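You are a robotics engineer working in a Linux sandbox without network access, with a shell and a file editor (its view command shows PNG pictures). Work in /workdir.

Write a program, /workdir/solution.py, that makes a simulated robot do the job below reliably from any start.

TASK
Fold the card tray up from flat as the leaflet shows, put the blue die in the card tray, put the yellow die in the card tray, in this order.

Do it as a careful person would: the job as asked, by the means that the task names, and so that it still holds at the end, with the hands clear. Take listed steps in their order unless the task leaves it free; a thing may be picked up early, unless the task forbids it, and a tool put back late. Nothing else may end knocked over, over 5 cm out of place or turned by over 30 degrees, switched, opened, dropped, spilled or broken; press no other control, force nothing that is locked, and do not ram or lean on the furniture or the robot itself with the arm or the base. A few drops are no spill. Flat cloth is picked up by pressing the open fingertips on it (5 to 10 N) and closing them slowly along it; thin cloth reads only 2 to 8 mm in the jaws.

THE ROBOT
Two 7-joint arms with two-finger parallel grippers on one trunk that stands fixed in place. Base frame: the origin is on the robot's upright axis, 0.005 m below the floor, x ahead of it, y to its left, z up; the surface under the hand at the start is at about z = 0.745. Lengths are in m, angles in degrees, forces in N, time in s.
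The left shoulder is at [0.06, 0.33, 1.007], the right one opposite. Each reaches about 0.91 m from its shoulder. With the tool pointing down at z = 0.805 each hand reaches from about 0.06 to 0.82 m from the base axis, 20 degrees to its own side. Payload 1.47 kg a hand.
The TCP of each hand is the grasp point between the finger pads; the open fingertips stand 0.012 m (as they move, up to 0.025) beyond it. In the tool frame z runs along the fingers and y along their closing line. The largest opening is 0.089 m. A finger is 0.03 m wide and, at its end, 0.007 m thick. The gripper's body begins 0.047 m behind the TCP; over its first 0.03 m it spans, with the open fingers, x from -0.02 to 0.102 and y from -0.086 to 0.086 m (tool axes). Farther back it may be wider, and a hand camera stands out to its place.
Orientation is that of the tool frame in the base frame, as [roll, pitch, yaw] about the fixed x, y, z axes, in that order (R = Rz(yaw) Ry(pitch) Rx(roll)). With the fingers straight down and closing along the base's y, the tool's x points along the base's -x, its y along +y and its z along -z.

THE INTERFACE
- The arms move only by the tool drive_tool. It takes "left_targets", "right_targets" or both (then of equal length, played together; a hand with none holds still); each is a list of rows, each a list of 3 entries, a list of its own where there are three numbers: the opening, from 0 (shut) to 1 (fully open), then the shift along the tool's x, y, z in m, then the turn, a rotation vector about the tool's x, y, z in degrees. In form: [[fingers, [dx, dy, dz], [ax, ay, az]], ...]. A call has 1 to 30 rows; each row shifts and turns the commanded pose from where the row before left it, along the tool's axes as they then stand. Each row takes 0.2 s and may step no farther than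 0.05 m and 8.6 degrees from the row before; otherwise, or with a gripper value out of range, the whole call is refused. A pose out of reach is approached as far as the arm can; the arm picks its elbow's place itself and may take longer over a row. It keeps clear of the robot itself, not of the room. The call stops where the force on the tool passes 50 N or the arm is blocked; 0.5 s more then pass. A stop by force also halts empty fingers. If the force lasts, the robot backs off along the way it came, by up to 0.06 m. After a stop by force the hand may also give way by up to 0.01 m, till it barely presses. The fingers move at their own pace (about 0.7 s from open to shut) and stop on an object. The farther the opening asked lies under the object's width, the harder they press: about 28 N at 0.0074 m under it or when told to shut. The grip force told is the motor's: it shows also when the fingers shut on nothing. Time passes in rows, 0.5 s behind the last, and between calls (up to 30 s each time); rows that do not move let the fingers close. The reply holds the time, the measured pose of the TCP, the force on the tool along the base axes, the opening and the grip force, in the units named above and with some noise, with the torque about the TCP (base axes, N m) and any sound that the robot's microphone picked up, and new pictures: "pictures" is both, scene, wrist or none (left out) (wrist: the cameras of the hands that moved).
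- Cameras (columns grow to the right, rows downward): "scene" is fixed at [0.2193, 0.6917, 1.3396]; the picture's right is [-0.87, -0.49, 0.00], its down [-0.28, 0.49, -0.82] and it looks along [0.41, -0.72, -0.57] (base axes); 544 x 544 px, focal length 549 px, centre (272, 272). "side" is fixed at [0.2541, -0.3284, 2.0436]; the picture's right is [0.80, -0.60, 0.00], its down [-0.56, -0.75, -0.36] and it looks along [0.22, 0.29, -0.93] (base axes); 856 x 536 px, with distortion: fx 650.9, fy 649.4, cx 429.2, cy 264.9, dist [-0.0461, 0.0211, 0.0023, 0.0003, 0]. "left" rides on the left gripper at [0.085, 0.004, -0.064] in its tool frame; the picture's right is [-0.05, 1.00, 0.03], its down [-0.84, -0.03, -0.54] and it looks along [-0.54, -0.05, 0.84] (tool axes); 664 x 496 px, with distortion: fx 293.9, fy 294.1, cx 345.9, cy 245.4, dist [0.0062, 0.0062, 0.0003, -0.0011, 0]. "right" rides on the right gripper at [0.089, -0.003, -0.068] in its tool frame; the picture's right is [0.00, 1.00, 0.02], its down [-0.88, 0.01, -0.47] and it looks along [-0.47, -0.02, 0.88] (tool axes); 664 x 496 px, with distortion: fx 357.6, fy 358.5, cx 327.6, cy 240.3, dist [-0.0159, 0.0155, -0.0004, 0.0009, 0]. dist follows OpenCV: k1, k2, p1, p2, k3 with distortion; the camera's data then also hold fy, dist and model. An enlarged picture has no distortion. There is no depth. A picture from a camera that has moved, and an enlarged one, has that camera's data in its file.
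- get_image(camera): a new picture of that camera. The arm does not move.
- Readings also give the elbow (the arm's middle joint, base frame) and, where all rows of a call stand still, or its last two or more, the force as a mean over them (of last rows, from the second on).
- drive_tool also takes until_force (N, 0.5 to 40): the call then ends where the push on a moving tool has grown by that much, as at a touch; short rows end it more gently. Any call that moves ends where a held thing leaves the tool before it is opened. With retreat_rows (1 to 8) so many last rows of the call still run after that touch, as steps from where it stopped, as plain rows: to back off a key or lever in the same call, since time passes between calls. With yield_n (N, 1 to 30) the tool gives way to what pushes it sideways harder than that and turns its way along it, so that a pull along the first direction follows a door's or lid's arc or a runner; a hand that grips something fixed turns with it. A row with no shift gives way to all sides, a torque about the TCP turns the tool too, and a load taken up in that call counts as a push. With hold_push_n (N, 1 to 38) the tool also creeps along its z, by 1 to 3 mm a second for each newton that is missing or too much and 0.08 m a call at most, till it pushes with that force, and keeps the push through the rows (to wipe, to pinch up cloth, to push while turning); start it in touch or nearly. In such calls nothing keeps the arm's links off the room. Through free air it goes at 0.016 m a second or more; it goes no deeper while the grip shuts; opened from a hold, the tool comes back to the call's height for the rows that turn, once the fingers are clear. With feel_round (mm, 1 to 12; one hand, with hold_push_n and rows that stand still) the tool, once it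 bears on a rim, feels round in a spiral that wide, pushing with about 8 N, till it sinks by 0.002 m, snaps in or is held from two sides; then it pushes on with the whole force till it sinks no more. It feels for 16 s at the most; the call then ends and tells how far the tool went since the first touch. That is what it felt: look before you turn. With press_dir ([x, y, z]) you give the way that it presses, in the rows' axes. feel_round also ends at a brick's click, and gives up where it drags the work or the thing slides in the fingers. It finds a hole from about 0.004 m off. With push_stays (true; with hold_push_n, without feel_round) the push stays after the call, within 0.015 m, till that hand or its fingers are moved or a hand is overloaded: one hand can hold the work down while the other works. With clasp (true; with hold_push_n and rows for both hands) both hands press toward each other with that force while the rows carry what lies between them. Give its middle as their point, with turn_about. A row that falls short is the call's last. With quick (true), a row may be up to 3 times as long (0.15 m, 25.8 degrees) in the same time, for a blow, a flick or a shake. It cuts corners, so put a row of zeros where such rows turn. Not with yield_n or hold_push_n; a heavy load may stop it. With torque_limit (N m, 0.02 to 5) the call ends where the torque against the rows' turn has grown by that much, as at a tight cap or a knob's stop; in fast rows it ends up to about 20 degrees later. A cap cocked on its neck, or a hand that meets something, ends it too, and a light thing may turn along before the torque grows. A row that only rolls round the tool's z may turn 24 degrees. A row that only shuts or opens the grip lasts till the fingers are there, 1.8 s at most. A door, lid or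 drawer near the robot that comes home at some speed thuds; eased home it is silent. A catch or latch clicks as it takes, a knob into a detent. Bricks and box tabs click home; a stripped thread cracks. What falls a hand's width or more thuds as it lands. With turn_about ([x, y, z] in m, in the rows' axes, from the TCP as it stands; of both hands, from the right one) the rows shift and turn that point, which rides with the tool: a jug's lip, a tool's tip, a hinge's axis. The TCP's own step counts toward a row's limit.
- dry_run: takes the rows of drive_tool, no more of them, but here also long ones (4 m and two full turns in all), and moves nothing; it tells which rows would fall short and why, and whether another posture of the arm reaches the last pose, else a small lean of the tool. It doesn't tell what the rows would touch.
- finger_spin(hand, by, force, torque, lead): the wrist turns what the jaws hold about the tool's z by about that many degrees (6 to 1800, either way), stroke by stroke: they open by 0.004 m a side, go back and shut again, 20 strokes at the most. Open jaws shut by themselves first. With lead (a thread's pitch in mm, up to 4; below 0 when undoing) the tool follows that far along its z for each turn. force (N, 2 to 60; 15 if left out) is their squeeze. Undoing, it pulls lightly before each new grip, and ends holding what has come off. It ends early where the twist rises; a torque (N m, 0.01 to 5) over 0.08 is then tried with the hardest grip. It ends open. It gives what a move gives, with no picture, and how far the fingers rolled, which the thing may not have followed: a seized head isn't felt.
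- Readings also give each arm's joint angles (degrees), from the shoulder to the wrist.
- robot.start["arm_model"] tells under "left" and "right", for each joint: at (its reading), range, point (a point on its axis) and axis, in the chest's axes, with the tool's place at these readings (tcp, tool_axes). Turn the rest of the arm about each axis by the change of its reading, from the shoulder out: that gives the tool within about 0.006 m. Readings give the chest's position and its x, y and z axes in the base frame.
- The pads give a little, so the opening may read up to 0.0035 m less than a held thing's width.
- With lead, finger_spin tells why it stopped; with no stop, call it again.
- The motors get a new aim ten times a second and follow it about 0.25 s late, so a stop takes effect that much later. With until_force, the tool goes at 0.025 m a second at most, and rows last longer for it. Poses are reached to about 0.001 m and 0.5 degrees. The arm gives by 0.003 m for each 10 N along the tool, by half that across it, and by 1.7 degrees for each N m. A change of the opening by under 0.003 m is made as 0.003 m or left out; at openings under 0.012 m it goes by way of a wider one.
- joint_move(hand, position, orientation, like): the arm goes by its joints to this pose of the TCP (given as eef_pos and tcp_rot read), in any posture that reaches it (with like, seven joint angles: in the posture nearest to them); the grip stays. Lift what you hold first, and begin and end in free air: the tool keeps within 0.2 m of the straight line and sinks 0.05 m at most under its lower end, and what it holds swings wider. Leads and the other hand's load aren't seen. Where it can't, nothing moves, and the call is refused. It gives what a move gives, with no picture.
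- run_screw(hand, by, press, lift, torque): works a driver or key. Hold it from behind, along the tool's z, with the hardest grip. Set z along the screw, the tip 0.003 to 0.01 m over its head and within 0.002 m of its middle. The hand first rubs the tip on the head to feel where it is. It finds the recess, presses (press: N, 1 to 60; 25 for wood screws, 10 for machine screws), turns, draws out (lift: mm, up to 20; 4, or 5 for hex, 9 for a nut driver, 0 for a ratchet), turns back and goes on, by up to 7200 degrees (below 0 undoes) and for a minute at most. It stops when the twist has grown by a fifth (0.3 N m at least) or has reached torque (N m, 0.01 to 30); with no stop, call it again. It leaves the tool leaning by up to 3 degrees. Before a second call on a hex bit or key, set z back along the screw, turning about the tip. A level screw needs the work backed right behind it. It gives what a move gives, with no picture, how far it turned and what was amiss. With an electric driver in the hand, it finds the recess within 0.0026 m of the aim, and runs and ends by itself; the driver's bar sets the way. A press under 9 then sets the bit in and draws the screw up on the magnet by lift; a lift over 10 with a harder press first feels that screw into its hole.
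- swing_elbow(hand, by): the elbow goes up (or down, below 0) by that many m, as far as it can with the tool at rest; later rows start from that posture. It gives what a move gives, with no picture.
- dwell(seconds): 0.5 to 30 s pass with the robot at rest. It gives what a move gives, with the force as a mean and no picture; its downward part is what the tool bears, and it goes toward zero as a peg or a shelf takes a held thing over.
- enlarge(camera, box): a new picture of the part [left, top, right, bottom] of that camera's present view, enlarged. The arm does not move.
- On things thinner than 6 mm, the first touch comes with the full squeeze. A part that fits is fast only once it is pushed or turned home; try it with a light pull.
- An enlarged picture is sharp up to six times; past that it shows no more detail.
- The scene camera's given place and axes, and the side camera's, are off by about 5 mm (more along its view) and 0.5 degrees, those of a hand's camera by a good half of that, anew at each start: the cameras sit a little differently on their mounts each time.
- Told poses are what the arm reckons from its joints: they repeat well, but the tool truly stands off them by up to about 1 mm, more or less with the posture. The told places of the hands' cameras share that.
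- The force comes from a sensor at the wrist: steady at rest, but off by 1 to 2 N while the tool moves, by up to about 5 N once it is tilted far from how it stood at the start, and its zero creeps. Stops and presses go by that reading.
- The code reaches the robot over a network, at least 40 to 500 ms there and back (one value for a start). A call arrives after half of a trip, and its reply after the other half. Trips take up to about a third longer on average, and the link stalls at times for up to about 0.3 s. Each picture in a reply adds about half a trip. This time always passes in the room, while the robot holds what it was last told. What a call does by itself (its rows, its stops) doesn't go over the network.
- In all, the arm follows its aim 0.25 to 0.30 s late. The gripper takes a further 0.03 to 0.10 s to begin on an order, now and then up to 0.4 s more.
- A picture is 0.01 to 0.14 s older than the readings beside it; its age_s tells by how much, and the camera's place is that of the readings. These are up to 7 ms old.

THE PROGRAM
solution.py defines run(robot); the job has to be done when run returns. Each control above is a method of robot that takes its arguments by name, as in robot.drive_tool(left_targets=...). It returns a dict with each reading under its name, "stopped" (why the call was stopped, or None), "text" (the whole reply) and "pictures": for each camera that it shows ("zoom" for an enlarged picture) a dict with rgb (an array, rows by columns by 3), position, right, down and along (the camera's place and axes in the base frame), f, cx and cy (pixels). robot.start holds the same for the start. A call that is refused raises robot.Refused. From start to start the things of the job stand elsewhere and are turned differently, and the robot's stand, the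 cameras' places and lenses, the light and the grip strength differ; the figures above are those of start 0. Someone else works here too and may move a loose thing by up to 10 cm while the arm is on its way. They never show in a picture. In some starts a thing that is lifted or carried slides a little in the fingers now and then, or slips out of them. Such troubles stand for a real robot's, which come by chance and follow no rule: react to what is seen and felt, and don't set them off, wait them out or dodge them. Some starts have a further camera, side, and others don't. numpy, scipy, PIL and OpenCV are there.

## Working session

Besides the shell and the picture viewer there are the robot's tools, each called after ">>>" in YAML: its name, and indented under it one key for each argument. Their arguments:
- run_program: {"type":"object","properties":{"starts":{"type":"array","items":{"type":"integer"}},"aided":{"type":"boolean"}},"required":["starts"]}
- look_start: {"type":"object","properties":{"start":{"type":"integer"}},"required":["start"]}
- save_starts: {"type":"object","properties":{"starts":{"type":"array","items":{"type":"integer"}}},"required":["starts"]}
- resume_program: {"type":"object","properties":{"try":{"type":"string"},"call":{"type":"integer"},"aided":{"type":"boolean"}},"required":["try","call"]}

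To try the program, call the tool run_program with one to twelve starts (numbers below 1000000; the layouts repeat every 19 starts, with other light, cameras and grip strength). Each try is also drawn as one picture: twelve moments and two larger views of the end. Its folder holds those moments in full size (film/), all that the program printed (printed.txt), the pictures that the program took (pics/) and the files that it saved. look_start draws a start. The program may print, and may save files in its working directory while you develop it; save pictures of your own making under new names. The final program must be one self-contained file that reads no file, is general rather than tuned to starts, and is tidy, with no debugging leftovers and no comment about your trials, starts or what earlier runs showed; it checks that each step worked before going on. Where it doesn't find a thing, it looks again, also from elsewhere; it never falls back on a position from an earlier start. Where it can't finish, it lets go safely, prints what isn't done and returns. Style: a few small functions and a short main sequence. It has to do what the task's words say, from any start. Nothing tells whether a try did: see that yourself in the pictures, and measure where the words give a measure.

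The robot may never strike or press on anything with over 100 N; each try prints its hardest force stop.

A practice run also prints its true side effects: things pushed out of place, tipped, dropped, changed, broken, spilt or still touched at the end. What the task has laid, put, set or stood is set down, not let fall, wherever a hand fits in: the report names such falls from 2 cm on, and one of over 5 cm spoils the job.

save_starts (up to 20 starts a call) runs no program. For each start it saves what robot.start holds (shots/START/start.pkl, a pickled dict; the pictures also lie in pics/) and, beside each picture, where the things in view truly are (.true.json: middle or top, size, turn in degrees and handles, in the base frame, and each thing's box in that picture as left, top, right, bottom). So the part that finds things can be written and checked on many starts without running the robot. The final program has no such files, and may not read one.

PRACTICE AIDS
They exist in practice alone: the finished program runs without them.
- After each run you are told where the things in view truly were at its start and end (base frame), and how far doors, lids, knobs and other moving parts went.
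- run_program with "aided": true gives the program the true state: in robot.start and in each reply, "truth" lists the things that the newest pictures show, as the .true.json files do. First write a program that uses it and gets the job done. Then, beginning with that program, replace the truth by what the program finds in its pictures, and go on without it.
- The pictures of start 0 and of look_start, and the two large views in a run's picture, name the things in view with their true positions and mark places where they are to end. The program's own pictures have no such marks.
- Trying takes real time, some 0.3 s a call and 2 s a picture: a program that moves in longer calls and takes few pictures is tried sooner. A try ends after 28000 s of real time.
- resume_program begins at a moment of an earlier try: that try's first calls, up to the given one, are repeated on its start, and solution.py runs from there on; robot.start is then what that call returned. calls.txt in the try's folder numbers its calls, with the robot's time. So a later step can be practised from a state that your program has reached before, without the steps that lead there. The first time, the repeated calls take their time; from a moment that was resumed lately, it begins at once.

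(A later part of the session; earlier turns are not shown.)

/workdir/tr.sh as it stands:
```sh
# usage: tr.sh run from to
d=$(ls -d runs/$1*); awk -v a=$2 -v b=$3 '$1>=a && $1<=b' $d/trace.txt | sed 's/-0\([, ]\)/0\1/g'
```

>>> run_program:
  starts: [0,1,5,7,8,13]
  aided: true

```text
start 0: the program ran to its end; ended at 955 s after 446 calls; force stops 0; side effects: none; picture: runs/035_start0/film.png
truly, at the start (base frame, m): card tray middle [0.68, 0.041, 0.747], turned -90.0 degrees; blue die middle [0.618, 0.363, 0.758], turned -1.0 degrees; card tray inside top [0.684, 0.041, 0.748], turned -90.0 degrees; yellow die middle [0.6, -0.323, 0.756], turned -162.0 degrees; card tray right front ear middle [0.593, -0.08, 0.747], turned to 0.0 degrees (shut 90.0, open 0.0); card tray front wall middle [0.592, 0.042, 0.747], turned to 0.0 degrees (shut 90.0, open 0.0); card tray left front ear middle [0.594, 0.164, 0.747], turned to 0.0 degrees (shut 90.0, open 0.0); card tray right wall top middle [0.68, -0.114, 0.747], turned to 0.0 degrees (shut 90.0, open 0.0); card tray right inner wall middle [0.679, -0.143, 0.747], turned to 0.0 degrees (shut 90.0, open 0.0); card tray right outer wall middle [0.68, -0.084, 0.747], turned to 0.0 degrees (shut 90.0, open 0.0); card tray left wall top middle [0.681, 0.196, 0.747], turned to 0.0 degrees (shut 90.0, open 0.0); card tray left outer wall middle [0.681, 0.166, 0.747], turned to 0.0 degrees (shut 90.0, open 0.0); card tray left inner wall middle [0.681, 0.225, 0.747], turned to 0.0 degrees (shut 90.0, open 0.0); card tray right back ear middle [0.766, -0.081, 0.747], turned to 0.0 degrees (shut 90.0, open 0.0)
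truly, at the end (base frame, m): card tray middle [0.515, -0.023, 0.747], turned -92.0 degrees; blue die middle [0.516, -0.002, 0.761], turned -91.0 degrees; card tray inside top [0.519, -0.023, 0.748], turned -92.0 degrees; yellow die middle [0.514, -0.077, 0.759], turned -168.0 degrees; card tray right wall top middle [0.511, -0.118, 0.8], turned to 92.6 degrees (shut 90.0, open 0.0); card tray left wall top middle [0.518, 0.072, 0.8], turned to 92.7 degrees (shut 90.0, open 0.0); card tray right back ear middle [0.546, -0.119, 0.772], turned to 89.5 degrees (shut 90.0, open 0.0); card tray left back ear middle [0.553, 0.071, 0.772], turned to 89.5 degrees (shut 90.0, open 0.0); card tray right outer wall middle [0.511, -0.121, 0.773], turned to 89.5 degrees (shut 90.0, open 0.0); card tray right inner wall middle [0.512, -0.114, 0.773], turned to 86.6 degrees (shut 90.0, open 0.0); card tray left outer wall middle [0.518, 0.076, 0.773], turned to 89.5 degrees (shut 90.0, open 0.0); card tray left inner wall middle [0.518, 0.068, 0.773], turned to 86.6 degrees (shut 90.0, open 0.0); card tray back wall middle [0.577, -0.025, 0.773], turned to 89.4 degrees (shut 90.0, open 0.0); card tray right front ear middle [0.477, -0.117, 0.772], turned to 89.5 degrees (shut 90.0, open 0.0); card tray left front ear middle [0.484, 0.073, 0.772], turned to 89.5 degrees (shut 90.0, open 0.0); card tray front wall middle [0.453, -0.021, 0.773], turned to 89.4 degrees (shut 90.0, open 0.0)
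truly, parts that move: card tray right front ear turns from 90 (shut) to 0 (open) degrees: 0 at the start, -9.4 to 153.7 on the way, 89.5 at the end; card tray front wall turns from 90 (shut) to 0 (open) degrees: 0 at the start, 0 to 139.1 on the way, 89.4 at the end; card tray left front ear turns from 90 (shut) to 0 (open) degrees: 0 at the start, -9.4 to 151.7 on the way, 89.5 at the end; card tray right wall top turns from 90 (shut) to 0 (open) degrees: 0 at the start, 0 to 98.9 on the way, 92.6 at the end; card tray right inner wall turns from 90 (shut) to 0 (open) degrees: 0 at the start, 0 to 108.6 on the way, 86.6 at the end; card tray right outer wall turns from 90 (shut) to 0 (open) degrees: 0 at the start, 0 to 91.1 on the way, 89.5 at the end; card tray left wall top turns from 90 (shut) to 0 (open) degrees: 0 at the start, 0 to 99.3 on the way, 92.7 at the end; card tray left outer wall turns from 90 (shut) to 0 (open) degrees: 0 at the start, 0 to 91.3 on the way, 89.5 at the end
carry_die was broken off: the yellow die slipped out
Done: the tray is folded and both dice lie in it.

start 1: the program ran to its end; ended at 924 s after 396 calls; force stops 0; side effects: none; picture: runs/035_start1/film.png
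truly, at the start (base frame, m): card tray middle [0.403, 0.064, 0.735], turned -53.0 degrees; blue die middle [0.377, 0.324, 0.745], turned -118.0 degrees; card tray inside top [0.407, 0.066, 0.736], turned -53.0 degrees; yellow die middle [0.493, -0.298, 0.745], turned 123.0 degrees; card tray right front ear middle [0.408, -0.086, 0.735], turned to 0.0 degrees (shut 90.0, open 0.0); card tray left back ear middle [0.398, 0.214, 0.735], turned to 0.0 degrees (shut 90.0, open 0.0); card tray front wall middle [0.333, 0.01, 0.735], turned to 0.0 degrees (shut 90.0, open 0.0); card tray right outer wall middle [0.479, -0.036, 0.735], turned to 0.0 degrees (shut 90.0, open 0.0); card tray right wall top middle [0.497, -0.059, 0.735], turned to 0.0 degrees (shut 90.0, open 0.0); card tray right inner wall middle [0.515, -0.083, 0.735], turned to 0.0 degrees (shut 90.0, open 0.0); card tray left outer wall middle [0.328, 0.163, 0.735], turned to 0.0 degrees (shut 90.0, open 0.0); card tray back wall middle [0.474, 0.117, 0.735], turned to 0.0 degrees (shut 90.0, open 0.0); card tray left wall top middle [0.31, 0.187, 0.735], turned to 0.0 degrees (shut 90.0, open 0.0); card tray left inner wall middle [0.292, 0.21, 0.735], turned to 0.0 degrees (shut 90.0, open 0.0); card tray right back ear middle [0.546, 0.019, 0.735], turned to 0.0 degrees (shut 90.0, open 0.0); card tray left front ear middle [0.26, 0.108, 0.735], turned to 0.0 degrees (shut 90.0, open 0.0)
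truly, at the end (base frame, m): card tray middle [0.41, -0.007, 0.735], turned -91.0 degrees; blue die middle [0.413, 0.016, 0.748], turned 152.0 degrees; card tray inside top [0.414, -0.007, 0.736], turned -91.0 degrees; yellow die middle [0.411, -0.067, 0.747], turned 124.0 degrees; card tray left wall top middle [0.412, 0.089, 0.788], turned to 92.9 degrees (shut 90.0, open 0.0); card tray right wall top middle [0.408, -0.102, 0.788], turned to 93.7 degrees (shut 90.0, open 0.0); card tray right back ear middle [0.442, -0.102, 0.76], turned to 89.5 degrees (shut 90.0, open 0.0); card tray left back ear middle [0.446, 0.088, 0.76], turned to 89.5 degrees (shut 90.0, open 0.0); card tray left outer wall middle [0.412, 0.092, 0.762], turned to 89.5 degrees (shut 90.0, open 0.0); card tray right outer wall middle [0.408, -0.105, 0.762], turned to 89.5 degrees (shut 90.0, open 0.0); card tray left inner wall middle [0.412, 0.085, 0.762], turned to 86.3 degrees (shut 90.0, open 0.0); card tray leaflet middle [0.676, 0.032, 0.866], turned -87.0 degrees; card tray right inner wall middle [0.408, -0.098, 0.761], turned to 85.6 degrees (shut 90.0, open 0.0); card tray back wall middle [0.472, -0.008, 0.762], turned to 89.4 degrees (shut 90.0, open 0.0); card tray left front ear middle [0.377, 0.089, 0.76], turned to 89.5 degrees (shut 90.0, open 0.0); card tray right front ear middle [0.373, -0.101, 0.76], turned to 89.5 degrees (shut 90.0, open 0.0)
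truly, parts that move: card tray right front ear turns from 90 (shut) to 0 (open) degrees: 0 at the start, -45.3 to 145.9 on the way, 89.5 at the end; card tray left back ear turns from 90 (shut) to 0 (open) degrees: 0 at the start, -27.9 to 147.9 on the way, 89.5 at the end; card tray front wall turns from 90 (shut) to 0 (open) degrees: 0 at the start, 0 to 150.8 on the way, 89.4 at the end; card tray right outer wall turns from 90 (shut) to 0 (open) degrees: 0 at the start, 0 to 90.5 on the way, 89.5 at the end; card tray right wall top turns from 90 (shut) to 0 (open) degrees: 0 at the start, 0 to 98.8 on the way, 93.7 at the end; card tray right inner wall turns from 90 (shut) to 0 (open) degrees: 0 at the start, 0 to 108.2 on the way, 85.6 at the end; card tray left outer wall turns from 90 (shut) to 0 (open) degrees: 0 at the start, 0 to 90.6 on the way, 89.5 at the end; card tray back wall turns from 90 (shut) to 0 (open) degrees: 0 at the start, 0 to 146.7 on the way, 89.4 at the end
Done: the tray is folded and both dice lie in it.

start 5: the program ran to its end; ended at 867 s after 399 calls; force stops 0; side effects: none; picture: runs/035_start5/film.png
truly, at the start (base frame, m): card tray middle [0.592, -0.093, 0.748], turned -65.0 degrees; blue die middle [0.589, 0.297, 0.759], turned 173.0 degrees; card tray inside top [0.596, -0.092, 0.75], turned -65.0 degrees; yellow die middle [0.539, -0.302, 0.758], turned -123.0 degrees; card tray front wall middle [0.512, -0.13, 0.748], turned to 0.0 degrees (shut 90.0, open 0.0); card tray right front ear middle [0.564, -0.241, 0.748], turned to 0.0 degrees (shut 90.0, open 0.0); card tray left front ear middle [0.462, -0.019, 0.748], turned to 0.0 degrees (shut 90.0, open 0.0); card tray right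 outer wall middle [0.644, -0.207, 0.748], turned to 0.0 degrees (shut 90.0, open 0.0); card tray right wall top middle [0.657, -0.234, 0.748], turned to 0.0 degrees (shut 90.0, open 0.0); card tray right inner wall middle [0.669, -0.261, 0.748], turned to 0.0 degrees (shut 90.0, open 0.0); card tray left outer wall middle [0.54, 0.02, 0.748], turned to 0.0 degrees (shut 90.0, open 0.0)
truly, at the end (base frame, m): card tray middle [0.496, -0.012, 0.748], turned -92.0 degrees; blue die middle [0.495, 0.009, 0.762], turned 83.0 degrees; card tray inside top [0.5, -0.012, 0.75], turned -92.0 degrees; yellow die middle [0.495, -0.066, 0.761], turned -123.0 degrees; card tray right wall top middle [0.493, -0.107, 0.801], turned to 92.9 degrees (shut 90.0, open 0.0); card tray left wall top middle [0.499, 0.084, 0.801], turned to 93.8 degrees (shut 90.0, open 0.0); card tray right outer wall middle [0.493, -0.11, 0.775], turned to 89.5 degrees (shut 90.0, open 0.0); card tray right inner wall middle [0.493, -0.103, 0.775], turned to 86.3 degrees (shut 90.0, open 0.0); card tray right front ear middle [0.458, -0.106, 0.774], turned to 89.5 degrees (shut 90.0, open 0.0); card tray right back ear middle [0.528, -0.108, 0.774], turned to 89.5 degrees (shut 90.0, open 0.0); card tray left outer wall middle [0.499, 0.087, 0.775], turned to 89.5 degrees (shut 90.0, open 0.0); card tray left inner wall middle [0.499, 0.08, 0.775], turned to 85.4 degrees (shut 90.0, open 0.0); card tray left front ear middle [0.464, 0.085, 0.774], turned to 89.5 degrees (shut 90.0, open 0.0); card tray left back ear middle [0.533, 0.083, 0.774], turned to 89.5 degrees (shut 90.0, open 0.0); card tray front wall middle [0.434, -0.01, 0.775], turned to 89.4 degrees (shut 90.0, open 0.0); card tray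 back wall middle [0.558, -0.013, 0.775], turned to 89.4 degrees (shut 90.0, open 0.0)
truly, parts that move: card tray front wall turns from 90 (shut) to 0 (open) degrees: 0 at the start, 0 to 146.8 on the way, 89.4 at the end; card tray right front ear turns from 90 (shut) to 0 (open) degrees: 0 at the start, -28 to 148.2 on the way, 89.5 at the end; card tray left front ear turns from 90 (shut) to 0 (open) degrees: 0 at the start, -28 to 145.4 on the way, 89.5 at the end; card tray right outer wall turns from 90 (shut) to 0 (open) degrees: 0 at the start, 0 to 90.6 on the way, 89.5 at the end; card tray right wall top turns from 90 (shut) to 0 (open) degrees: 0 at the start, 0 to 99.9 on the way, 92.9 at the end; card tray right inner wall turns from 90 (shut) to 0 (open) degrees: 0 at the start, 0 to 108 on the way, 86.3 at the end; card tray left outer wall turns from 90 (shut) to 0 (open) degrees: 0 at the start, 0 to 91.2 on the way, 89.5 at the end; card tray left inner wall turns from 90 (shut) to 0 (open) degrees: 0 at the start, 0 to 100.1 on the way, 85.4 at the end
Done: the tray is folded and both dice lie in it.

start 7: the program ran to its end; ended at 1076 s after 463 calls; force stops 2, the hardest at 50 N; side effects: none; picture: runs/035_start7/film.png
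truly, at the start (base frame, m): card tray middle [0.489, -0.09, 0.74], turned -117.0 degrees; blue die middle [0.479, 0.282, 0.751], turned -137.0 degrees; card tray inside top [0.493, -0.091, 0.742], turned -117.0 degrees; yellow die middle [0.454, -0.325, 0.75], turned 22.0 degrees; card tray right inner wall middle [0.406, -0.254, 0.74], turned to 0.0 degrees (shut 90.0, open 0.0); card tray right wall top middle [0.419, -0.228, 0.74], turned to 0.0 degrees (shut 90.0, open 0.0); card tray right back ear middle [0.512, -0.238, 0.74], turned to 0.0 degrees (shut 90.0, open 0.0); card tray right outer wall middle [0.433, -0.201, 0.74], turned to 0.0 degrees (shut 90.0, open 0.0); card tray right front ear middle [0.357, -0.159, 0.74], turned to 0.0 degrees (shut 90.0, open 0.0); card tray left front ear middle [0.467, 0.059, 0.74], turned to 0.0 degrees (shut 90.0, open 0.0); thick washer middle [0.59, -0.435, 0.75], turned -131.0 degrees; card tray left inner wall middle [0.573, 0.075, 0.74], turned to 0.0 degrees (shut 90.0, open 0.0); card tray left wall top middle [0.559, 0.049, 0.74], turned to 0.0 degrees (shut 90.0, open 0.0); card tray left outer wall middle [0.546, 0.022, 0.74], turned to 0.0 degrees (shut 90.0, open 0.0); card tray back wall middle [0.568, -0.129, 0.74], turned to 0.0 degrees (shut 90.0, open 0.0); roller pin middle [0.632, -0.473, 0.766], turned -131.0 degrees
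truly, at the end (base frame, m): card tray middle [0.439, -0.025, 0.74], turned -92.0 degrees; blue die middle [0.441, -0.002, 0.754], turned 89.0 degrees; card tray inside top [0.443, -0.025, 0.742], turned -92.0 degrees; yellow die middle [0.437, -0.079, 0.753], turned 21.0 degrees; card tray right wall top middle [0.435, -0.12, 0.793], turned to 93.0 degrees (shut 90.0, open 0.0); card tray right outer wall middle [0.435, -0.123, 0.767], turned to 89.5 degrees (shut 90.0, open 0.0); card tray right inner wall middle [0.435, -0.116, 0.767], turned to 86.2 degrees (shut 90.0, open 0.0); card tray left wall top middle [0.442, 0.07, 0.793], turned to 92.8 degrees (shut 90.0, open 0.0); card tray right back ear middle [0.47, -0.121, 0.766], turned to 89.5 degrees (shut 90.0, open 0.0); card tray right front ear middle [0.4, -0.118, 0.766], turned to 89.5 degrees (shut 90.0, open 0.0); card tray left outer wall middle [0.442, 0.074, 0.767], turned to 89.5 degrees (shut 90.0, open 0.0); card tray left inner wall middle [0.442, 0.067, 0.767], turned to 86.4 degrees (shut 90.0, open 0.0); card tray left front ear middle [0.408, 0.072, 0.766], turned to 89.5 degrees (shut 90.0, open 0.0); card tray left back ear middle [0.477, 0.069, 0.766], turned to 89.5 degrees (shut 90.0, open 0.0); card tray back wall middle [0.5, -0.027, 0.767], turned to 89.4 degrees (shut 90.0, open 0.0); card tray front wall middle [0.377, -0.022, 0.767], turned to 89.4 degrees (shut 90.0, open 0.0)
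truly, parts that move: card tray right inner wall turns from 90 (shut) to 0 (open) degrees: 0 at the start, 0 to 107.7 on the way, 86.2 at the end; card tray right wall top turns from 90 (shut) to 0 (open) degrees: 0 at the start, 0 to 99.8 on the way, 93 at the end; card tray right back ear turns from 90 (shut) to 0 (open) degrees: 0 at the start, -27.9 to 146.5 on the way, 89.5 at the end; card tray right outer wall turns from 90 (shut) to 0 (open) degrees: 0 at the start, 0 to 90.6 on the way, 89.5 at the end; card tray right front ear turns from 90 (shut) to 0 (open) degrees: 0 at the start, -45.2 to 146.9 on the way, 89.5 at the end; card tray left front ear turns from 90 (shut) to 0 (open) degrees: 0 at the start, -45.2 to 149.1 on the way, 89.5 at the end; card tray left inner wall turns from 90 (shut) to 0 (open) degrees: 0 at the start, 0 to 108.9 on the way, 86.4 at the end; card tray left wall top turns from 90 (shut) to 0 (open) degrees: 0 at the start, 0 to 99.8 on the way, 92.8 at the end
roll_end was broken off: stopped in row 1 (right hand): the force on the tool passed its limit at 50 N (the readings are from after the stop); the commanded pose is now the measured one
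roll_end was broken off: stopped in row 1 (right hand): the force on the tool passed its limit at 50 N (the readings are from after the stop); the commanded pose is now the measured one
carry_die was broken off: the blue die slipped out
Done: the tray is folded and both dice lie in it.

start 8: the program ran to its end; ended at 806 s after 399 calls; force stops 0; side effects: none; picture: runs/035_start8/film.png
truly, at the start (base frame, m): card tray middle [0.474, 0.059, 0.735], turned 66.0 degrees; blue die middle [0.424, 0.283, 0.745], turned 107.0 degrees; card tray inside top [0.47, 0.061, 0.737], turned 66.0 degrees; yellow die middle [0.482, -0.273, 0.746], turned 165.0 degrees; card tray left inner wall middle [0.399, -0.109, 0.735], turned to 0.0 degrees (shut 90.0, open 0.0); card tray left wall top middle [0.411, -0.082, 0.735], turned to 0.0 degrees (shut 90.0, open 0.0); card tray left front ear middle [0.504, -0.087, 0.735], turned to 0.0 degrees (shut 90.0, open 0.0); card tray left outer wall middle [0.423, -0.055, 0.735], turned to 0.0 degrees (shut 90.0, open 0.0); card tray right back ear middle [0.444, 0.206, 0.735], turned to 0.0 degrees (shut 90.0, open 0.0); card tray left back ear middle [0.345, -0.017, 0.735], turned to 0.0 degrees (shut 90.0, open 0.0); card tray back wall middle [0.393, 0.095, 0.735], turned to 0.0 degrees (shut 90.0, open 0.0); card tray right outer wall middle [0.525, 0.174, 0.735], turned to 0.0 degrees (shut 90.0, open 0.0); card tray right wall top middle [0.537, 0.201, 0.735], turned to 0.0 degrees (shut 90.0, open 0.0); card tray right inner wall middle [0.549, 0.228, 0.735], turned to 0.0 degrees (shut 90.0, open 0.0); card tray front wall middle [0.555, 0.023, 0.735], turned to 0.0 degrees (shut 90.0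, open 0.0); card tray right front ear middle [0.603, 0.136, 0.735], turned to 0.0 degrees (shut 90.0, open 0.0)
truly, at the end (base frame, m): card tray middle [0.432, 0.018, 0.735], turned 88.0 degrees; blue die middle [0.433, 0.039, 0.748], turned 17.0 degrees; card tray inside top [0.428, 0.018, 0.736], turned 88.0 degrees; yellow die middle [0.429, -0.036, 0.749], turned 164.0 degrees; card tray right wall top middle [0.435, 0.113, 0.788], turned to 92.9 degrees (shut 90.0, open 0.0); card tray left wall top middle [0.429, -0.077, 0.788], turned to 92.6 degrees (shut 90.0, open 0.0); card tray left front ear middle [0.464, -0.078, 0.761], turned to 89.5 degrees (shut 90.0, open 0.0); card tray right front ear middle [0.47, 0.112, 0.761], turned to 89.5 degrees (shut 90.0, open 0.0); card tray right outer wall middle [0.435, 0.116, 0.762], turned to 89.5 degrees (shut 90.0, open 0.0); card tray left outer wall middle [0.429, -0.081, 0.762], turned to 89.5 degrees (shut 90.0, open 0.0); card tray right inner wall middle [0.435, 0.109, 0.762], turned to 86.3 degrees (shut 90.0, open 0.0); card tray left inner wall middle [0.43, -0.074, 0.762], turned to 86.6 degrees (shut 90.0, open 0.0); card tray front wall middle [0.494, 0.016, 0.762], turned to 89.4 degrees (shut 90.0, open 0.0); card tray right back ear middle [0.401, 0.114, 0.761], turned to 89.5 degrees (shut 90.0, open 0.0); card tray left back ear middle [0.395, -0.076, 0.761], turned to 89.5 degrees (shut 90.0, open 0.0); card tray leaflet middle [0.756, 0.003, 0.866], turned -92.0 degrees
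truly, parts that move: card tray left inner wall turns from 90 (shut) to 0 (open) degrees: 0 at the start, 0 to 108.5 on the way, 86.6 at the end; card tray left wall top turns from 90 (shut) to 0 (open) degrees: 0 at the start, 0 to 98.8 on the way, 92.6 at the end; card tray left front ear turns from 90 (shut) to 0 (open) degrees: 0 at the start, -28.2 to 145.9 on the way, 89.5 at the end; card tray left outer wall turns from 90 (shut) to 0 (open) degrees: 0 at the start, 0 to 90.6 on the way, 89.5 at the end; card tray right back ear turns from 90 (shut) to 0 (open) degrees: 0 at the start, -28 to 147.2 on the way, 89.5 at the end; card tray left back ear turns from 90 (shut) to 0 (open) degrees: 0 at the start, -28 to 147.7 on the way, 89.5 at the end; card tray back wall turns from 90 (shut) to 0 (open) degrees: 0 at the start, 0 to 146.8 on the way, 89.4 at the end; card tray right outer wall turns from 90 (shut) to 0 (open) degrees: 0 at the start, 0 to 90.6 on the way, 89.5 at the end
Done: the tray is folded and both dice lie in it.

start 13: the program ran to its end; ended at 1014 s after 426 calls; force stops 0; side effects: none; picture: runs/035_start13/film.png
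truly, at the start (base frame, m): card tray middle [0.387, 0.001, 0.734], turned -46.0 degrees; blue die middle [0.354, 0.245, 0.746], turned -77.0 degrees; card tray inside top [0.39, 0.004, 0.736], turned -46.0 degrees; yellow die middle [0.4, -0.372, 0.745], turned -51.0 degrees; card tray right front ear middle [0.409, -0.147, 0.734], turned to 0.0 degrees (shut 90.0, open 0.0); card tray left back ear middle [0.366, 0.149, 0.734], turned to 0.0 degrees (shut 90.0, open 0.0); card tray right wall top middle [0.494, -0.111, 0.734], turned to 0.0 degrees (shut 90.0, open 0.0); card tray right inner wall middle [0.515, -0.132, 0.734], turned to 0.0 degrees (shut 90.0, open 0.0); card tray right outer wall middle [0.474, -0.089, 0.734], turned to 0.0 degrees (shut 90.0, open 0.0); card tray back wall middle [0.451, 0.062, 0.734], turned to 0.0 degrees (shut 90.0, open 0.0); card tray left outer wall middle [0.301, 0.091, 0.734], turned to 0.0 degrees (shut 90.0, open 0.0); card tray left wall top middle [0.28, 0.113, 0.734], turned to 0.0 degrees (shut 90.0, open 0.0); card tray front wall middle [0.324, -0.06, 0.734], turned to 0.0 degrees (shut 90.0, open 0.0); card tray left inner wall middle [0.26, 0.134, 0.734], turned to 0.0 degrees (shut 90.0, open 0.0); card tray right back ear middle [0.534, -0.027, 0.734], turned to 0.0 degrees (shut 90.0, open 0.0); card tray leaflet middle [0.703, 0.03, 0.866], turned -69.0 degrees
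truly, at the end (base frame, m): card tray middle [0.387, -0.04, 0.734], turned -93.0 degrees; blue die middle [0.388, -0.02, 0.749], turned -167.0 degrees; card tray inside top [0.391, -0.04, 0.736], turned -93.0 degrees; yellow die middle [0.385, -0.098, 0.747], turned -50.0 degrees; card tray left wall top middle [0.392, 0.055, 0.787], turned to 92.8 degrees (shut 90.0, open 0.0); card tray left back ear middle [0.426, 0.053, 0.76], turned to 89.5 degrees (shut 90.0, open 0.0); card tray right wall top middle [0.382, -0.135, 0.787], turned to 93.0 degrees (shut 90.0, open 0.0); card tray left outer wall middle [0.392, 0.058, 0.761], turned to 89.5 degrees (shut 90.0, open 0.0); card tray right back ear middle [0.417, -0.137, 0.76], turned to 89.5 degrees (shut 90.0, open 0.0); card tray left inner wall middle [0.391, 0.051, 0.761], turned to 86.5 degrees (shut 90.0, open 0.0); card tray right outer wall middle [0.382, -0.139, 0.761], turned to 89.5 degrees (shut 90.0, open 0.0); card tray right inner wall middle [0.383, -0.132, 0.761], turned to 86.2 degrees (shut 90.0, open 0.0); card tray left front ear middle [0.357, 0.056, 0.76], turned to 89.5 degrees (shut 90.0, open 0.0); card tray back wall middle [0.449, -0.043, 0.761], turned to 89.4 degrees (shut 90.0, open 0.0); card tray leaflet middle [0.703, 0.03, 0.866], turned -69.0 degrees; card tray right front ear middle [0.348, -0.134, 0.76], turned to 89.5 degrees (shut 90.0, open 0.0)
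truly, parts that move: card tray right front ear turns from 90 (shut) to 0 (open) degrees: 0 at the start, -24.4 to 145 on the way, 89.5 at the end; card tray left back ear turns from 90 (shut) to 0 (open) degrees: 0 at the start, -32.9 to 147.3 on the way, 89.5 at the end; card tray right wall top turns from 90 (shut) to 0 (open) degrees: 0 at the start, 0 to 98.9 on the way, 93 at the end; card tray right inner wall turns from 90 (shut) to 0 (open) degrees: 0 at the start, 0 to 108.3 on the way, 86.2 at the end; card tray right outer wall turns from 90 (shut) to 0 (open) degrees: 0 at the start, 0 to 90.6 on the way, 89.5 at the end; card tray back wall turns from 90 (shut) to 0 (open) degrees: 0 at the start, 0 to 147.9 on the way, 89.4 at the end; card tray left outer wall turns from 90 (shut) to 0 (open) degrees: 0 at the start, 0 to 90.6 on the way, 89.5 at the end; card tray left wall top turns from 90 (shut) to 0 (open) degrees: 0 at the start, 0 to 99.8 on the way, 92.8 at the end
Not done: put the yellow die in the tray (the yellow die is not to be seen).
```

```bash
cd /workdir; cp final.py final_035.py; for s in 7 13; do echo == $s; cat runs/035_start$s/log.txt | sed 's/ | 0 0 0 | 0 0 0//g; s/ | 0 0 0 0//g' | cut -c1-170; done; for s in 0 1 5 8; do echo == $s; grep -E "^z|!!|blue|yellow|104|roll" runs/035_start$s/log.txt | cut -c1-75; done
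```

```text
== 7
11  487,-85,-27 s0.33 0 0 TRUE 0 0 [-2.9  5. ]
15  490,-89,-27 s0.49 0 0 TRUE 0 0 [0.2 0.6]
z 739.0 edge [ -0.04 271.37] [478. 277.] [ 452. -317.] [ 0.2 -0.8  2.6  0.2 -0.2  0.6] [ 2.3  2.3 -0.7 -0.4  0.   0.5]
25 drag_blank [433. -35. 739.] 440,-37,0 s0.49 0 0 TRUE 0 0 [0.  0.3]
50 lift_wall front 442,-37,2 s0.49 39 0 TRUE 42 0 [-0.6  0. ]
67 bend_wall front 154 443,-37,2 s0.47 90 0 TRUE 90 0 | -23 0 -23 0 [-0.3  0.8]
91 lift_wall back 441,-37,-0 s0.49 90 41 TRUE 90 42 | -23 0 -23 0 [-0.5  0.6]
108 bend_wall back 158 441,-37,-0 s0.44 90 87 TRUE 90 87 | -23 -13 -23 -13 [-0.3  0.6]
129 fold_ear left front 444,-37,-0 s0.47 85 87 | 88 0 0 0 TRUE 85 87 | 87 -13 -23 -13 [-0.4  0.3]
149 fold_ear left back 444,-37,-0 s0.48 85 80 | 88 85 0 0 TRUE 85 80 | 87 84 -23 -13 [-0.3  0.2]
169 fold_ear right front 444,-36,-0 s0.50 86 80 | 88 85 87 0 TRUE 86 80 | 87 84 86 -13 [-0.3  0.7]
188 fold_ear right back 444,-36,-0 s0.50 86 81 | 88 85 87 85 TRUE 86 82 | 87 84 86 86 [-0.4  0.9]
217 lift_end left 444,-36,-0 s0.47 86 81 | 88 85 87 85 | 45 6 4 | 0 0 0 TRUE 86 82 | 87 84 86 86 | 49 1 1 | 0 0 0 [-0.3  0.6]
226 slide_tray [433. -29. 739.] 432,-29,-0 s0.47 90 81 | 88 85 87 85 | 45 6 4 | 0 0 0 TRUE 90 82 | 87 84 86 86 | 49 1 1 | 0 0 0 [0.2 0.6]
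259 lift_end right 436,-31,-1 s0.48 89 81 | 88 85 87 85 | 45 6 4 | 48 0 0 TRUE 89 82 | 87 84 86 86 | 48 1 1 | 49 1 1 [0.2 0.4]
275 bend_wall back 104 434,-31,-2 s0.48 89 87 | 88 85 87 85 | 45 6 4 | 48 0 0 TRUE 89 88 | 87 84 86 86 | 48 1 1 | 48 1 1 [0.2 0. ]
  !! roll_end was broken off: stopped in row 1 (right hand): the force on the tool passed its limit at 50 N (the readings are from after the stop); the commanded pose is 
302 roll_end left 435,-30,-2 s0.49 89 86 | 88 85 87 85 | 51 54 36 | 48 0 0 TRUE 89 86 | 87 84 86 86 | 52 57 33 | 48 1 1 [-0.4 -0.3]
  !! roll_end was broken off: stopped in row 1 (right hand): the force on the tool passed its limit at 50 N (the readings are from after the stop); the commanded pose is 
328 roll_end left 436,-24,-2 s0.50 89 86 | 88 85 87 85 | 54 51 34 | 48 0 0 TRUE 89 86 | 87 84 86 86 | 52 57 34 | 48 1 1 [-0.7  0.6]
365 roll_end left 439,-23,-2 s0.47 89 88 | 88 85 87 85 | 90 88 92 | 48 0 0 TRUE 88 88 | 90 90 86 86 | 90 93 86 | 48 1 1 [-0.3  0.8]
402 roll_end right 439,-24,-2 s0.45 88 88 | 88 85 87 85 | 90 88 92 | 90 88 92 TRUE 89 89 | 90 90 90 90 | 90 93 86 | 90 93 86 [0.3 0.7]
405 blue [479. 282.] [ 26. 308.]
  !! carry_die was broken off: the blue die slipped out
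416 carry_die left blue [ 0 22] 0 439,-24,-2 s0.46 88 88 | 88 85 87 85 | 90 88 92 | 90 88 92 TRUE 89 89 | 90 90 90 90 | 90 93 86 | 90 93 86 [0.5 1. ]
430 blue [464. 161.] [ 17. 186.]
442 carry_die left blue [ 0 22] 0 440,-24,-2 s0.45 88 88 | 88 85 87 85 | 90 88 92 | 90 88 92 TRUE 89 89 | 90 90 90 90 | 90 93 86 | 90 93 86 [0.5 0.8]
445 blue [441.  -2.] [ 0. 23.]
448 yellow [ 455. -325.] [  28. -300.]
460 carry_die right yellow [  0. -55.] -90 440,-24,-2 s0.45 88 88 | 88 85 87 85 | 90 88 92 | 90 88 92 TRUE 89 89 | 90 90 90 90 | 90 93 86 | 90 93 86 [0.7 0.7]
463 yellow [439. -80.] [  1. -55.]
  !! Done: the tray is folded and both dice lie in it.
== 13
11  387,-1,44 s0.42 0 0 TRUE 0 0 [ 0.3 -1.9]
15  387,-0,43 s0.53 0 0 TRUE 0 0 [ 0.1 -1. ]
z 732.8 edge [ -0.1  223.25] [355. 242.] [ 394. -367.] [ 1.4 -0.7  1.6 -0.3 -0.2  0.4] [ 1.3  0.9 -0.6 -0.3 -0.1  0.2]
25 drag_blank [387. -35. 733.] 391,-33,8 s0.49 0 0 TRUE 0 0 [ 0.2 -0.6]
35 drag_blank [387. -35. 733.] 390,-35,3 s0.49 0 0 TRUE 0 0 [ 0.4 -0.9]
60 lift_wall front 392,-35,5 s0.50 40 0 TRUE 42 0 [-0.6 -0.7]
79 bend_wall front 154 400,-39,5 s0.47 87 0 TRUE 86 0 | -11 0 -11 0 [ 0.1 -1.4]
88 slide_tray [387. -35. 733.] 385,-35,-0 s0.51 87 0 TRUE 86 0 | -11 0 -11 0 [-0.6 -0.9]
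112 lift_wall back 383,-36,-2 s0.50 87 40 TRUE 86 42 | -11 0 -11 0 [ 0. -1.]
128 bend_wall back 158 384,-36,-2 s0.45 86 88 TRUE 86 88 | -11 -16 -11 -16 [-0.3 -1.3]
148 fold_ear left front 383,-37,-2 s0.47 83 87 | 89 0 0 0 TRUE 82 88 | 86 -16 -11 -16 [ 0.  -0.6]
168 fold_ear left back 382,-37,-2 s0.48 83 84 | 89 89 0 0 TRUE 82 85 | 86 86 -11 -16 [ 0.4 -1.2]
188 fold_ear right front 382,-38,-2 s0.47 83 84 | 89 89 88 0 TRUE 82 85 | 86 86 85 -16 [ 0.3 -0.5]
208 fold_ear right back 384,-39,-2 s0.46 83 82 | 89 89 88 86 TRUE 82 82 | 86 86 85 85 [-0.7 -0.9]
237 lift_end left 384,-41,-2 s0.45 83 82 | 89 89 88 86 | 45 6 4 | 0 0 0 TRUE 82 82 | 86 86 85 85 | 48 1 1 | 0 0 0 [-0.1 -1.2]
267 lift_end right 385,-42,-2 s0.43 83 82 | 89 89 88 86 | 45 6 4 | 48 3 2 TRUE 82 82 | 86 86 85 85 | 48 1 1 | 49 1 1 [ 0.2 -1.5]
284 bend_wall front 104 387,-41,-1 s0.45 87 82 | 89 89 88 86 | 45 6 4 | 48 3 2 TRUE 87 82 | 86 86 85 85 | 48 1 1 | 48 1 1 [-0.6 -1.3]
300 bend_wall back 104 383,-42,-3 s0.47 87 88 | 89 89 88 86 | 45 6 4 | 48 3 2 TRUE 86 88 | 86 86 85 85 | 48 1 1 | 48 1 1 [-0.4 -0.7]
338 roll_end left 385,-41,-3 s0.46 88 88 | 89 89 88 86 | 90 88 92 | 48 3 2 TRUE 88 88 | 90 90 85 85 | 90 93 86 | 48 1 1 [-0.1 -0.9]
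374 roll_end right 387,-42,-3 s0.41 88 88 | 89 89 88 86 | 90 88 92 | 90 88 92 TRUE 89 89 | 90 90 90 90 | 90 93 86 | 90 93 86 [-0.3 -1.8]
377 blue [355. 244.] [-44. 285.]
389 carry_die left blue [ 0 22] 0 387,-42,-3 s0.43 88 88 | 89 89 88 86 | 90 88 92 | 90 88 92 TRUE 89 89 | 90 90 90 90 | 90 93 86 | 90 93 86 [ 0.  -1.5]
392 blue [388. -21.] [ 0. 20.]
403 yellow [ 399. -370.] [  29. -327.]
415 carry_die right yellow [  0. -55.] -90 387,-42,-3 s0.45 88 88 | 89 89 88 86 | 90 88 92 | 90 88 92 TRUE 89 89 | 90 90 90 90 | 90 93 86 | 90 93 86 [-0.  -1.8]
  !! Not done: put the yellow die in the tray (the yellow die is not to be seen).
== 0
z 744.9 edge [ -0.02 427.39] [615. 358.] [ 589. -308.] [ 3.3  2.5  0.6 -0. 
300 bend_wall front 104 517,-21,1 s0.45 83 81 | 88 84 90 85 | 48 0 0 | 48 0
315 bend_wall back 104 515,-23,-2 s0.45 83 88 | 88 84 90 85 | 48 0 0 | 48 0
352 roll_end left 515,-23,-2 s0.46 88 88 | 88 84 90 85 | 90 88 92 | 48 0 0 
389 roll_end right 516,-24,-2 s0.44 88 88 | 88 84 90 85 | 90 88 92 | 90 88 
392 blue [617. 363.] [ 89. 390.]
404 carry_die left blue [ 0 22] 0 516,-24,-2 s0.45 88 88 | 88 84 90 85 | 90
407 blue [515.  -1.] [-1. 23.]
410 yellow [ 600. -323.] [  94. -297.]
  !! carry_die was broken off: the yellow die slipped out
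420 carry_die right yellow [  0. -55.] -90 516,-23,-2 s0.44 88 88 | 88 84 9
423 yellow [ 605. -322.] [ 100. -296.]
435 carry_die right yellow [  0. -55.] -90 516,-23,-2 s0.45 88 88 | 88 84 9
446 yellow [515. -74.] [  1. -50.]
  !! Done: the tray is folded and both dice lie in it.
== 1
z 733.7 edge [ -0.04 252.08] [373. 320.] [ 489. -296.] [-0.5 -1.  -3.4  0. 
269 bend_wall back 104 410,-7,-1 s0.46 89 87 | 88 87 86 85 | 48 0 0 | 48 0 
307 roll_end left 408,-6,-1 s0.46 89 88 | 88 87 86 85 | 90 88 92 | 48 0 0 T
344 roll_end right 411,-6,-1 s0.44 88 88 | 88 87 86 85 | 90 88 92 | 90 88 9
347 blue [377. 323.] [-38. 329.]
359 carry_die left blue [ 0 22] 0 411,-6,-1 s0.44 88 88 | 88 87 86 85 | 90 
362 blue [412.  16.] [ 1. 22.]
373 yellow [ 489. -292.] [  82. -284.]
385 carry_die right yellow [  0. -55.] -90 411,-7,-1 s0.45 88 88 | 88 87 86
396 yellow [412. -66.] [  2. -59.]
  !! Done: the tray is folded and both dice lie in it.
== 5
z 746.6 edge [  0.11 396.5 ] [587. 296.] [ 541. -300.] [-1.5  1.3 -0.9  0.1
290 bend_wall back 104 498,-12,-2 s0.47 88 86 | 85 87 86 84 | 48 0 0 | 48 0
326 roll_end left 496,-10,-1 s0.50 88 87 | 85 87 86 84 | 90 88 92 | 48 0 0 
363 roll_end right 496,-12,-2 s0.48 88 88 | 85 87 86 84 | 90 88 92 | 90 88 
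366 blue [589. 298.] [ 84. 312.]
378 carry_die left blue [ 0 22] 0 496,-12,-2 s0.48 88 88 | 85 87 86 84 | 90
381 blue [496.  10.] [-1. 22.]
384 yellow [ 540. -303.] [  52. -289.]
396 carry_die right yellow [  0. -55.] -90 496,-12,-2 s0.48 88 88 | 85 87 8
399 yellow [496. -67.] [  2. -54.]
  !! Done: the tray is folded and both dice lie in it.
== 8
z 733.6 edge [ -0.1  277.71] [423. 280.] [ 480. -271.] [-1.1  1.7 -1.  -0.2
280 bend_wall back 104 433,17,-2 s0.39 87 88 | 88 91 87 86 | 45 6 4 | 48 0 
317 roll_end left 432,17,-1 s0.38 88 88 | 88 91 87 86 | 90 88 92 | 48 0 0 T
355 roll_end right 432,17,-2 s0.35 88 88 | 88 91 87 86 | 90 88 92 | 90 88 9
358 blue [424. 283.] [-15. 265.]
370 carry_die left blue [ 0 22] 0 432,17,-2 s0.35 88 88 | 88 91 87 86 | 90 
373 blue [433.  38.] [ 0. 21.]
376 yellow [ 482. -274.] [  60. -289.]
388 carry_die right yellow [  0. -55.] -90 432,17,-2 s0.37 88 88 | 88 91 87
399 yellow [430. -36.] [ -0. -53.]
  !! Done: the tray is folded and both dice lie in it.
```

View /workdir/runs/035_start13/film.png

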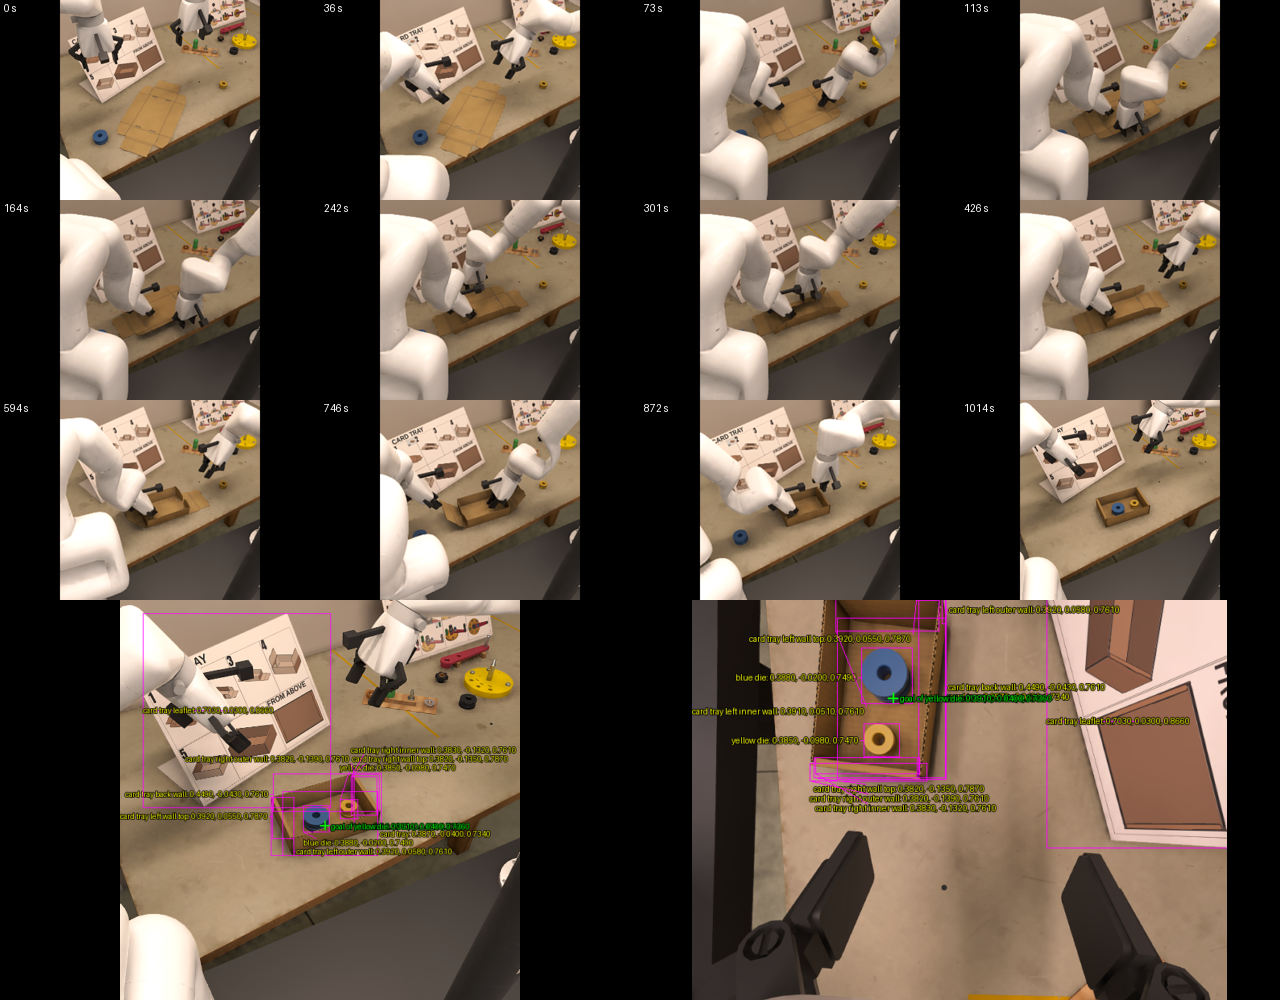

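```bash
cd /workdir; sh tr.sh 035_start7 276 297 | sed 's/| 87 84 86 86 |/|/; s/| 48 1 1 \]/]/' | cut -c1-170; echo; sh tr.sh 035_start7 315 323 | sed 's/| 87 84 86 86 |/|/; s/| 48 1 1 \]/]/'| cut -c1-170
```

```text
276 t672 L -7,190,140 f 0,0,1 g35 e1,0,0 R 1,-33,18 f 0,0,0 g14 e1,1,0 [ 89 88 | 48 1 1 ] 0,0,1 -2 
277 t674 L -7,190,140 f 0,-1,1 g35 e1,0,0 R 1,-33,11 f 0,0,1 g14 e1,1,16 [ 89 88 | 48 1 1 ] 0,0,1 -2 stopped in row 6 (right hand):
278 t676 L -7,190,140 f 0,0,1 g35 e0,0,0 R 1,-33,10 f -6,-4,22 g15 e0,0,0 [ 89 88 | 48 1 1 ] 0,0,1 -2 
279 t679 L -7,190,140 f 0,0,1 g35 e0,0,0 R 1,-33,11 f -3,1,23 g14 e0,0,0 [ 89 88 | 48 1 1 ] 0,0,1 -2 
280 t681 L -7,190,140 f -1,0,1 g35 e0,0,0 R 0,-33,11 f 0,-1,20 g15 e0,0,0 [ 89 88 | 48 1 1 ] 0,0,1 -2 
281 t686 L 0,214,58 f 0,0,1 g45 e0,0,0 R 0,-33,11 f -2,-1,23 g15 e0,0,0 [ 89 88 | 48 1 1 ] 0,0,1 -2 
282 t693 L 0,87,65 f 0,0,4 g46 e0,0,0 R 0,-33,11 f -2,-1,23 g15 e0,0,0 [ 89 86 | 90 90 86 86 | 90 35 13 ] 0,0,1 -2 
283 t695 L 0,84,55 f 0,0,4 g44 e0,-1,1 R 0,-33,11 f -2,-1,23 g15 e0,0,0 [ 89 86 | 90 90 86 86 | 90 58 13 ] 0,0,1 -2 
284 t696 L 0,83,47 f 1,0,4 g41 e0,-1,0 R 0,-33,11 f -2,-1,23 g15 e0,0,0 [ 89 86 | 90 89 86 86 | 89 78 12 ] 0,0,1 -2 
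285 t697 L 0,83,41 f 0,-1,3 g38 e0,0,1 R 0,-33,11 f -1,0,22 g15 e0,0,0 [ 89 86 | 90 90 86 86 | 89 92 11 ] 0,0,1 -2 
286 t699 L 0,83,35 f 0,0,5 g36 e0,0,1 R 0,-33,11 f -1,0,22 g15 e0,0,0 [ 89 86 | 90 90 86 86 | 90 100 18 ] 0,0,1 -2 
287 t700 L 0,84,29 f -1,1,5 g31 e0,0,2 R 0,-33,11 f -1,0,22 g15 e0,0,0 [ 89 86 | 90 90 86 86 | 90 100 34 ] 0,0,1 -2 
288 t702 L 0,84,20 f -1,0,2 g31 e0,-1,1 R 0,-33,11 f -2,-1,23 g15 e0,0,0 [ 89 86 | 90 90 86 86 | 90 98 48 ] 0,0,1 -2 
289 t703 L 0,84,17 f 0,0,2 g31 e0,1,7 R 0,-33,11 f -1,0,22 g15 e0,0,0 [ 89 86 | 90 90 86 86 | 90 99 49 ] 0,0,1 -2 stopped in row 1 (left hand): 
290 t705 L 0,85,10 f 0,-1,2 g31 e0,0,0 R 0,-33,11 f -1,-1,22 g15 e0,0,0 [ 89 86 | 90 90 86 86 | 90 99 55 ] 0,0,1 -2 
291 t706 L 0,87,14 f -1,-2,0 g31 e0,0,0 R 0,-33,11 f -2,-1,23 g15 e0,0,0 [ 89 86 | 90 90 86 86 | 89 98 55 ] 0,0,1 -2 
292 t708 L 0,89,16 f -1,-3,0 g26 e0,-1,0 R 0,-33,11 f -2,-1,23 g15 e0,0,0 [ 89 86 | 90 89 86 86 | 89 98 60 ] 0,0,1 -2 
293 t709 L 1,89,17 f -1,1,4 g23 e1,-3,-1 R 1,-33,11 f 0,-1,0 g14 e1,0,0 [ 89 86 | 90 89 86 86 | 89 96 64 ] 1,0,1 -2 stopped in row 1 (right hand):
294 t711 L 0,88,17 f -1,-1,1 g38 e0,-1,-1 R 1,-33,11 f 0,-1,3 g14 e1,0,0 [ 89 86 | 89 89 86 86 | 88 96 52 ] 1,0,1 -2 
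295 t713 L 0,88,35 f -1,-1,0 g39 e-1,-1,-1 R 1,-33,11 f 0,0,3 g14 e0,0,0 [ 89 86 | 89 89 86 86 | 86 84 48 ] 1,1,1 -2 
296 t714 L 0,88,125 f -1,1,0 g38 e-1,-1,-1 R 1,-33,11 f 0,0,4 g14 e0,0,0 [ 89 86 | 52 57 33 ] 1,1,1 -2 
297 t718 L -7,188,139 f 0,0,1 g35 e0,-2,-1 R 1,-33,11 f 0,0,4 g14 e0,0,0 [ 89 86 | 52 57 33 ] 1,1,1 -2 

315 t760 L 1,85,19 f -1,0,2 g31 e1,0,1 R -1,-34,11 f -2,-1,22 g14 e0,0,0 [ 89 86 | 90 90 86 86 | 90 96 52 ] 1,-1,1 -2 
316 t762 L 0,85,10 f -1,-1,2 g30 e0,0,0 R -1,-34,11 f -2,-1,22 g14 e0,0,0 [ 89 86 | 90 89 86 86 | 89 97 57 ] 1,-1,1 -2 
317 t763 L 0,87,13 f -1,-2,0 g31 e0,0,-1 R -1,-34,11 f -2,-1,22 g14 e0,0,0 [ 89 86 | 89 89 86 86 | 89 97 57 ] 1,-1,1 -2 
318 t764 L 0,89,15 f -1,-3,0 g25 e0,-1,-1 R -1,-34,11 f -2,-1,22 g14 e0,0,0 [ 89 86 | 90 89 86 86 | 89 98 61 ] 1,-1,1 -2 
319 t766 L 1,90,17 f -2,1,4 g22 e1,-2,-1 R -2,-34,11 f 0,-1,2 g14 e-1,0,1 [ 89 86 | 90 89 86 86 | 89 96 64 ] 2,0,1 -2 stopped in row 1 (right hand):
320 t768 L 0,90,17 f -1,-1,2 g38 e-1,0,-1 R -1,-34,11 f 0,0,2 g14 e0,0,1 [ 89 86 | 89 89 86 86 | 88 95 52 ] 1,2,1 -2 
321 t770 L -1,90,34 f -1,0,0 g38 e-1,0,-2 R -1,-34,12 f 0,0,3 g14 e-1,0,1 [ 89 86 | 89 89 86 86 | 86 83 48 ] 1,6,3 -2 
322 t771 L 0,90,125 f -1,0,0 g38 e-1,0,-1 R -1,-35,11 f 0,-1,2 g14 e-1,0,1 [ 89 86 | 52 57 34 ] 2,5,1 -2 
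323 t775 L -9,189,139 f 0,0,2 g35 e-2,-1,-1 R -1,-34,11 f 0,-1,2 g14 e0,0,1 [ 89 86 | 52 57 34 ] 2,5,1 -2 
```

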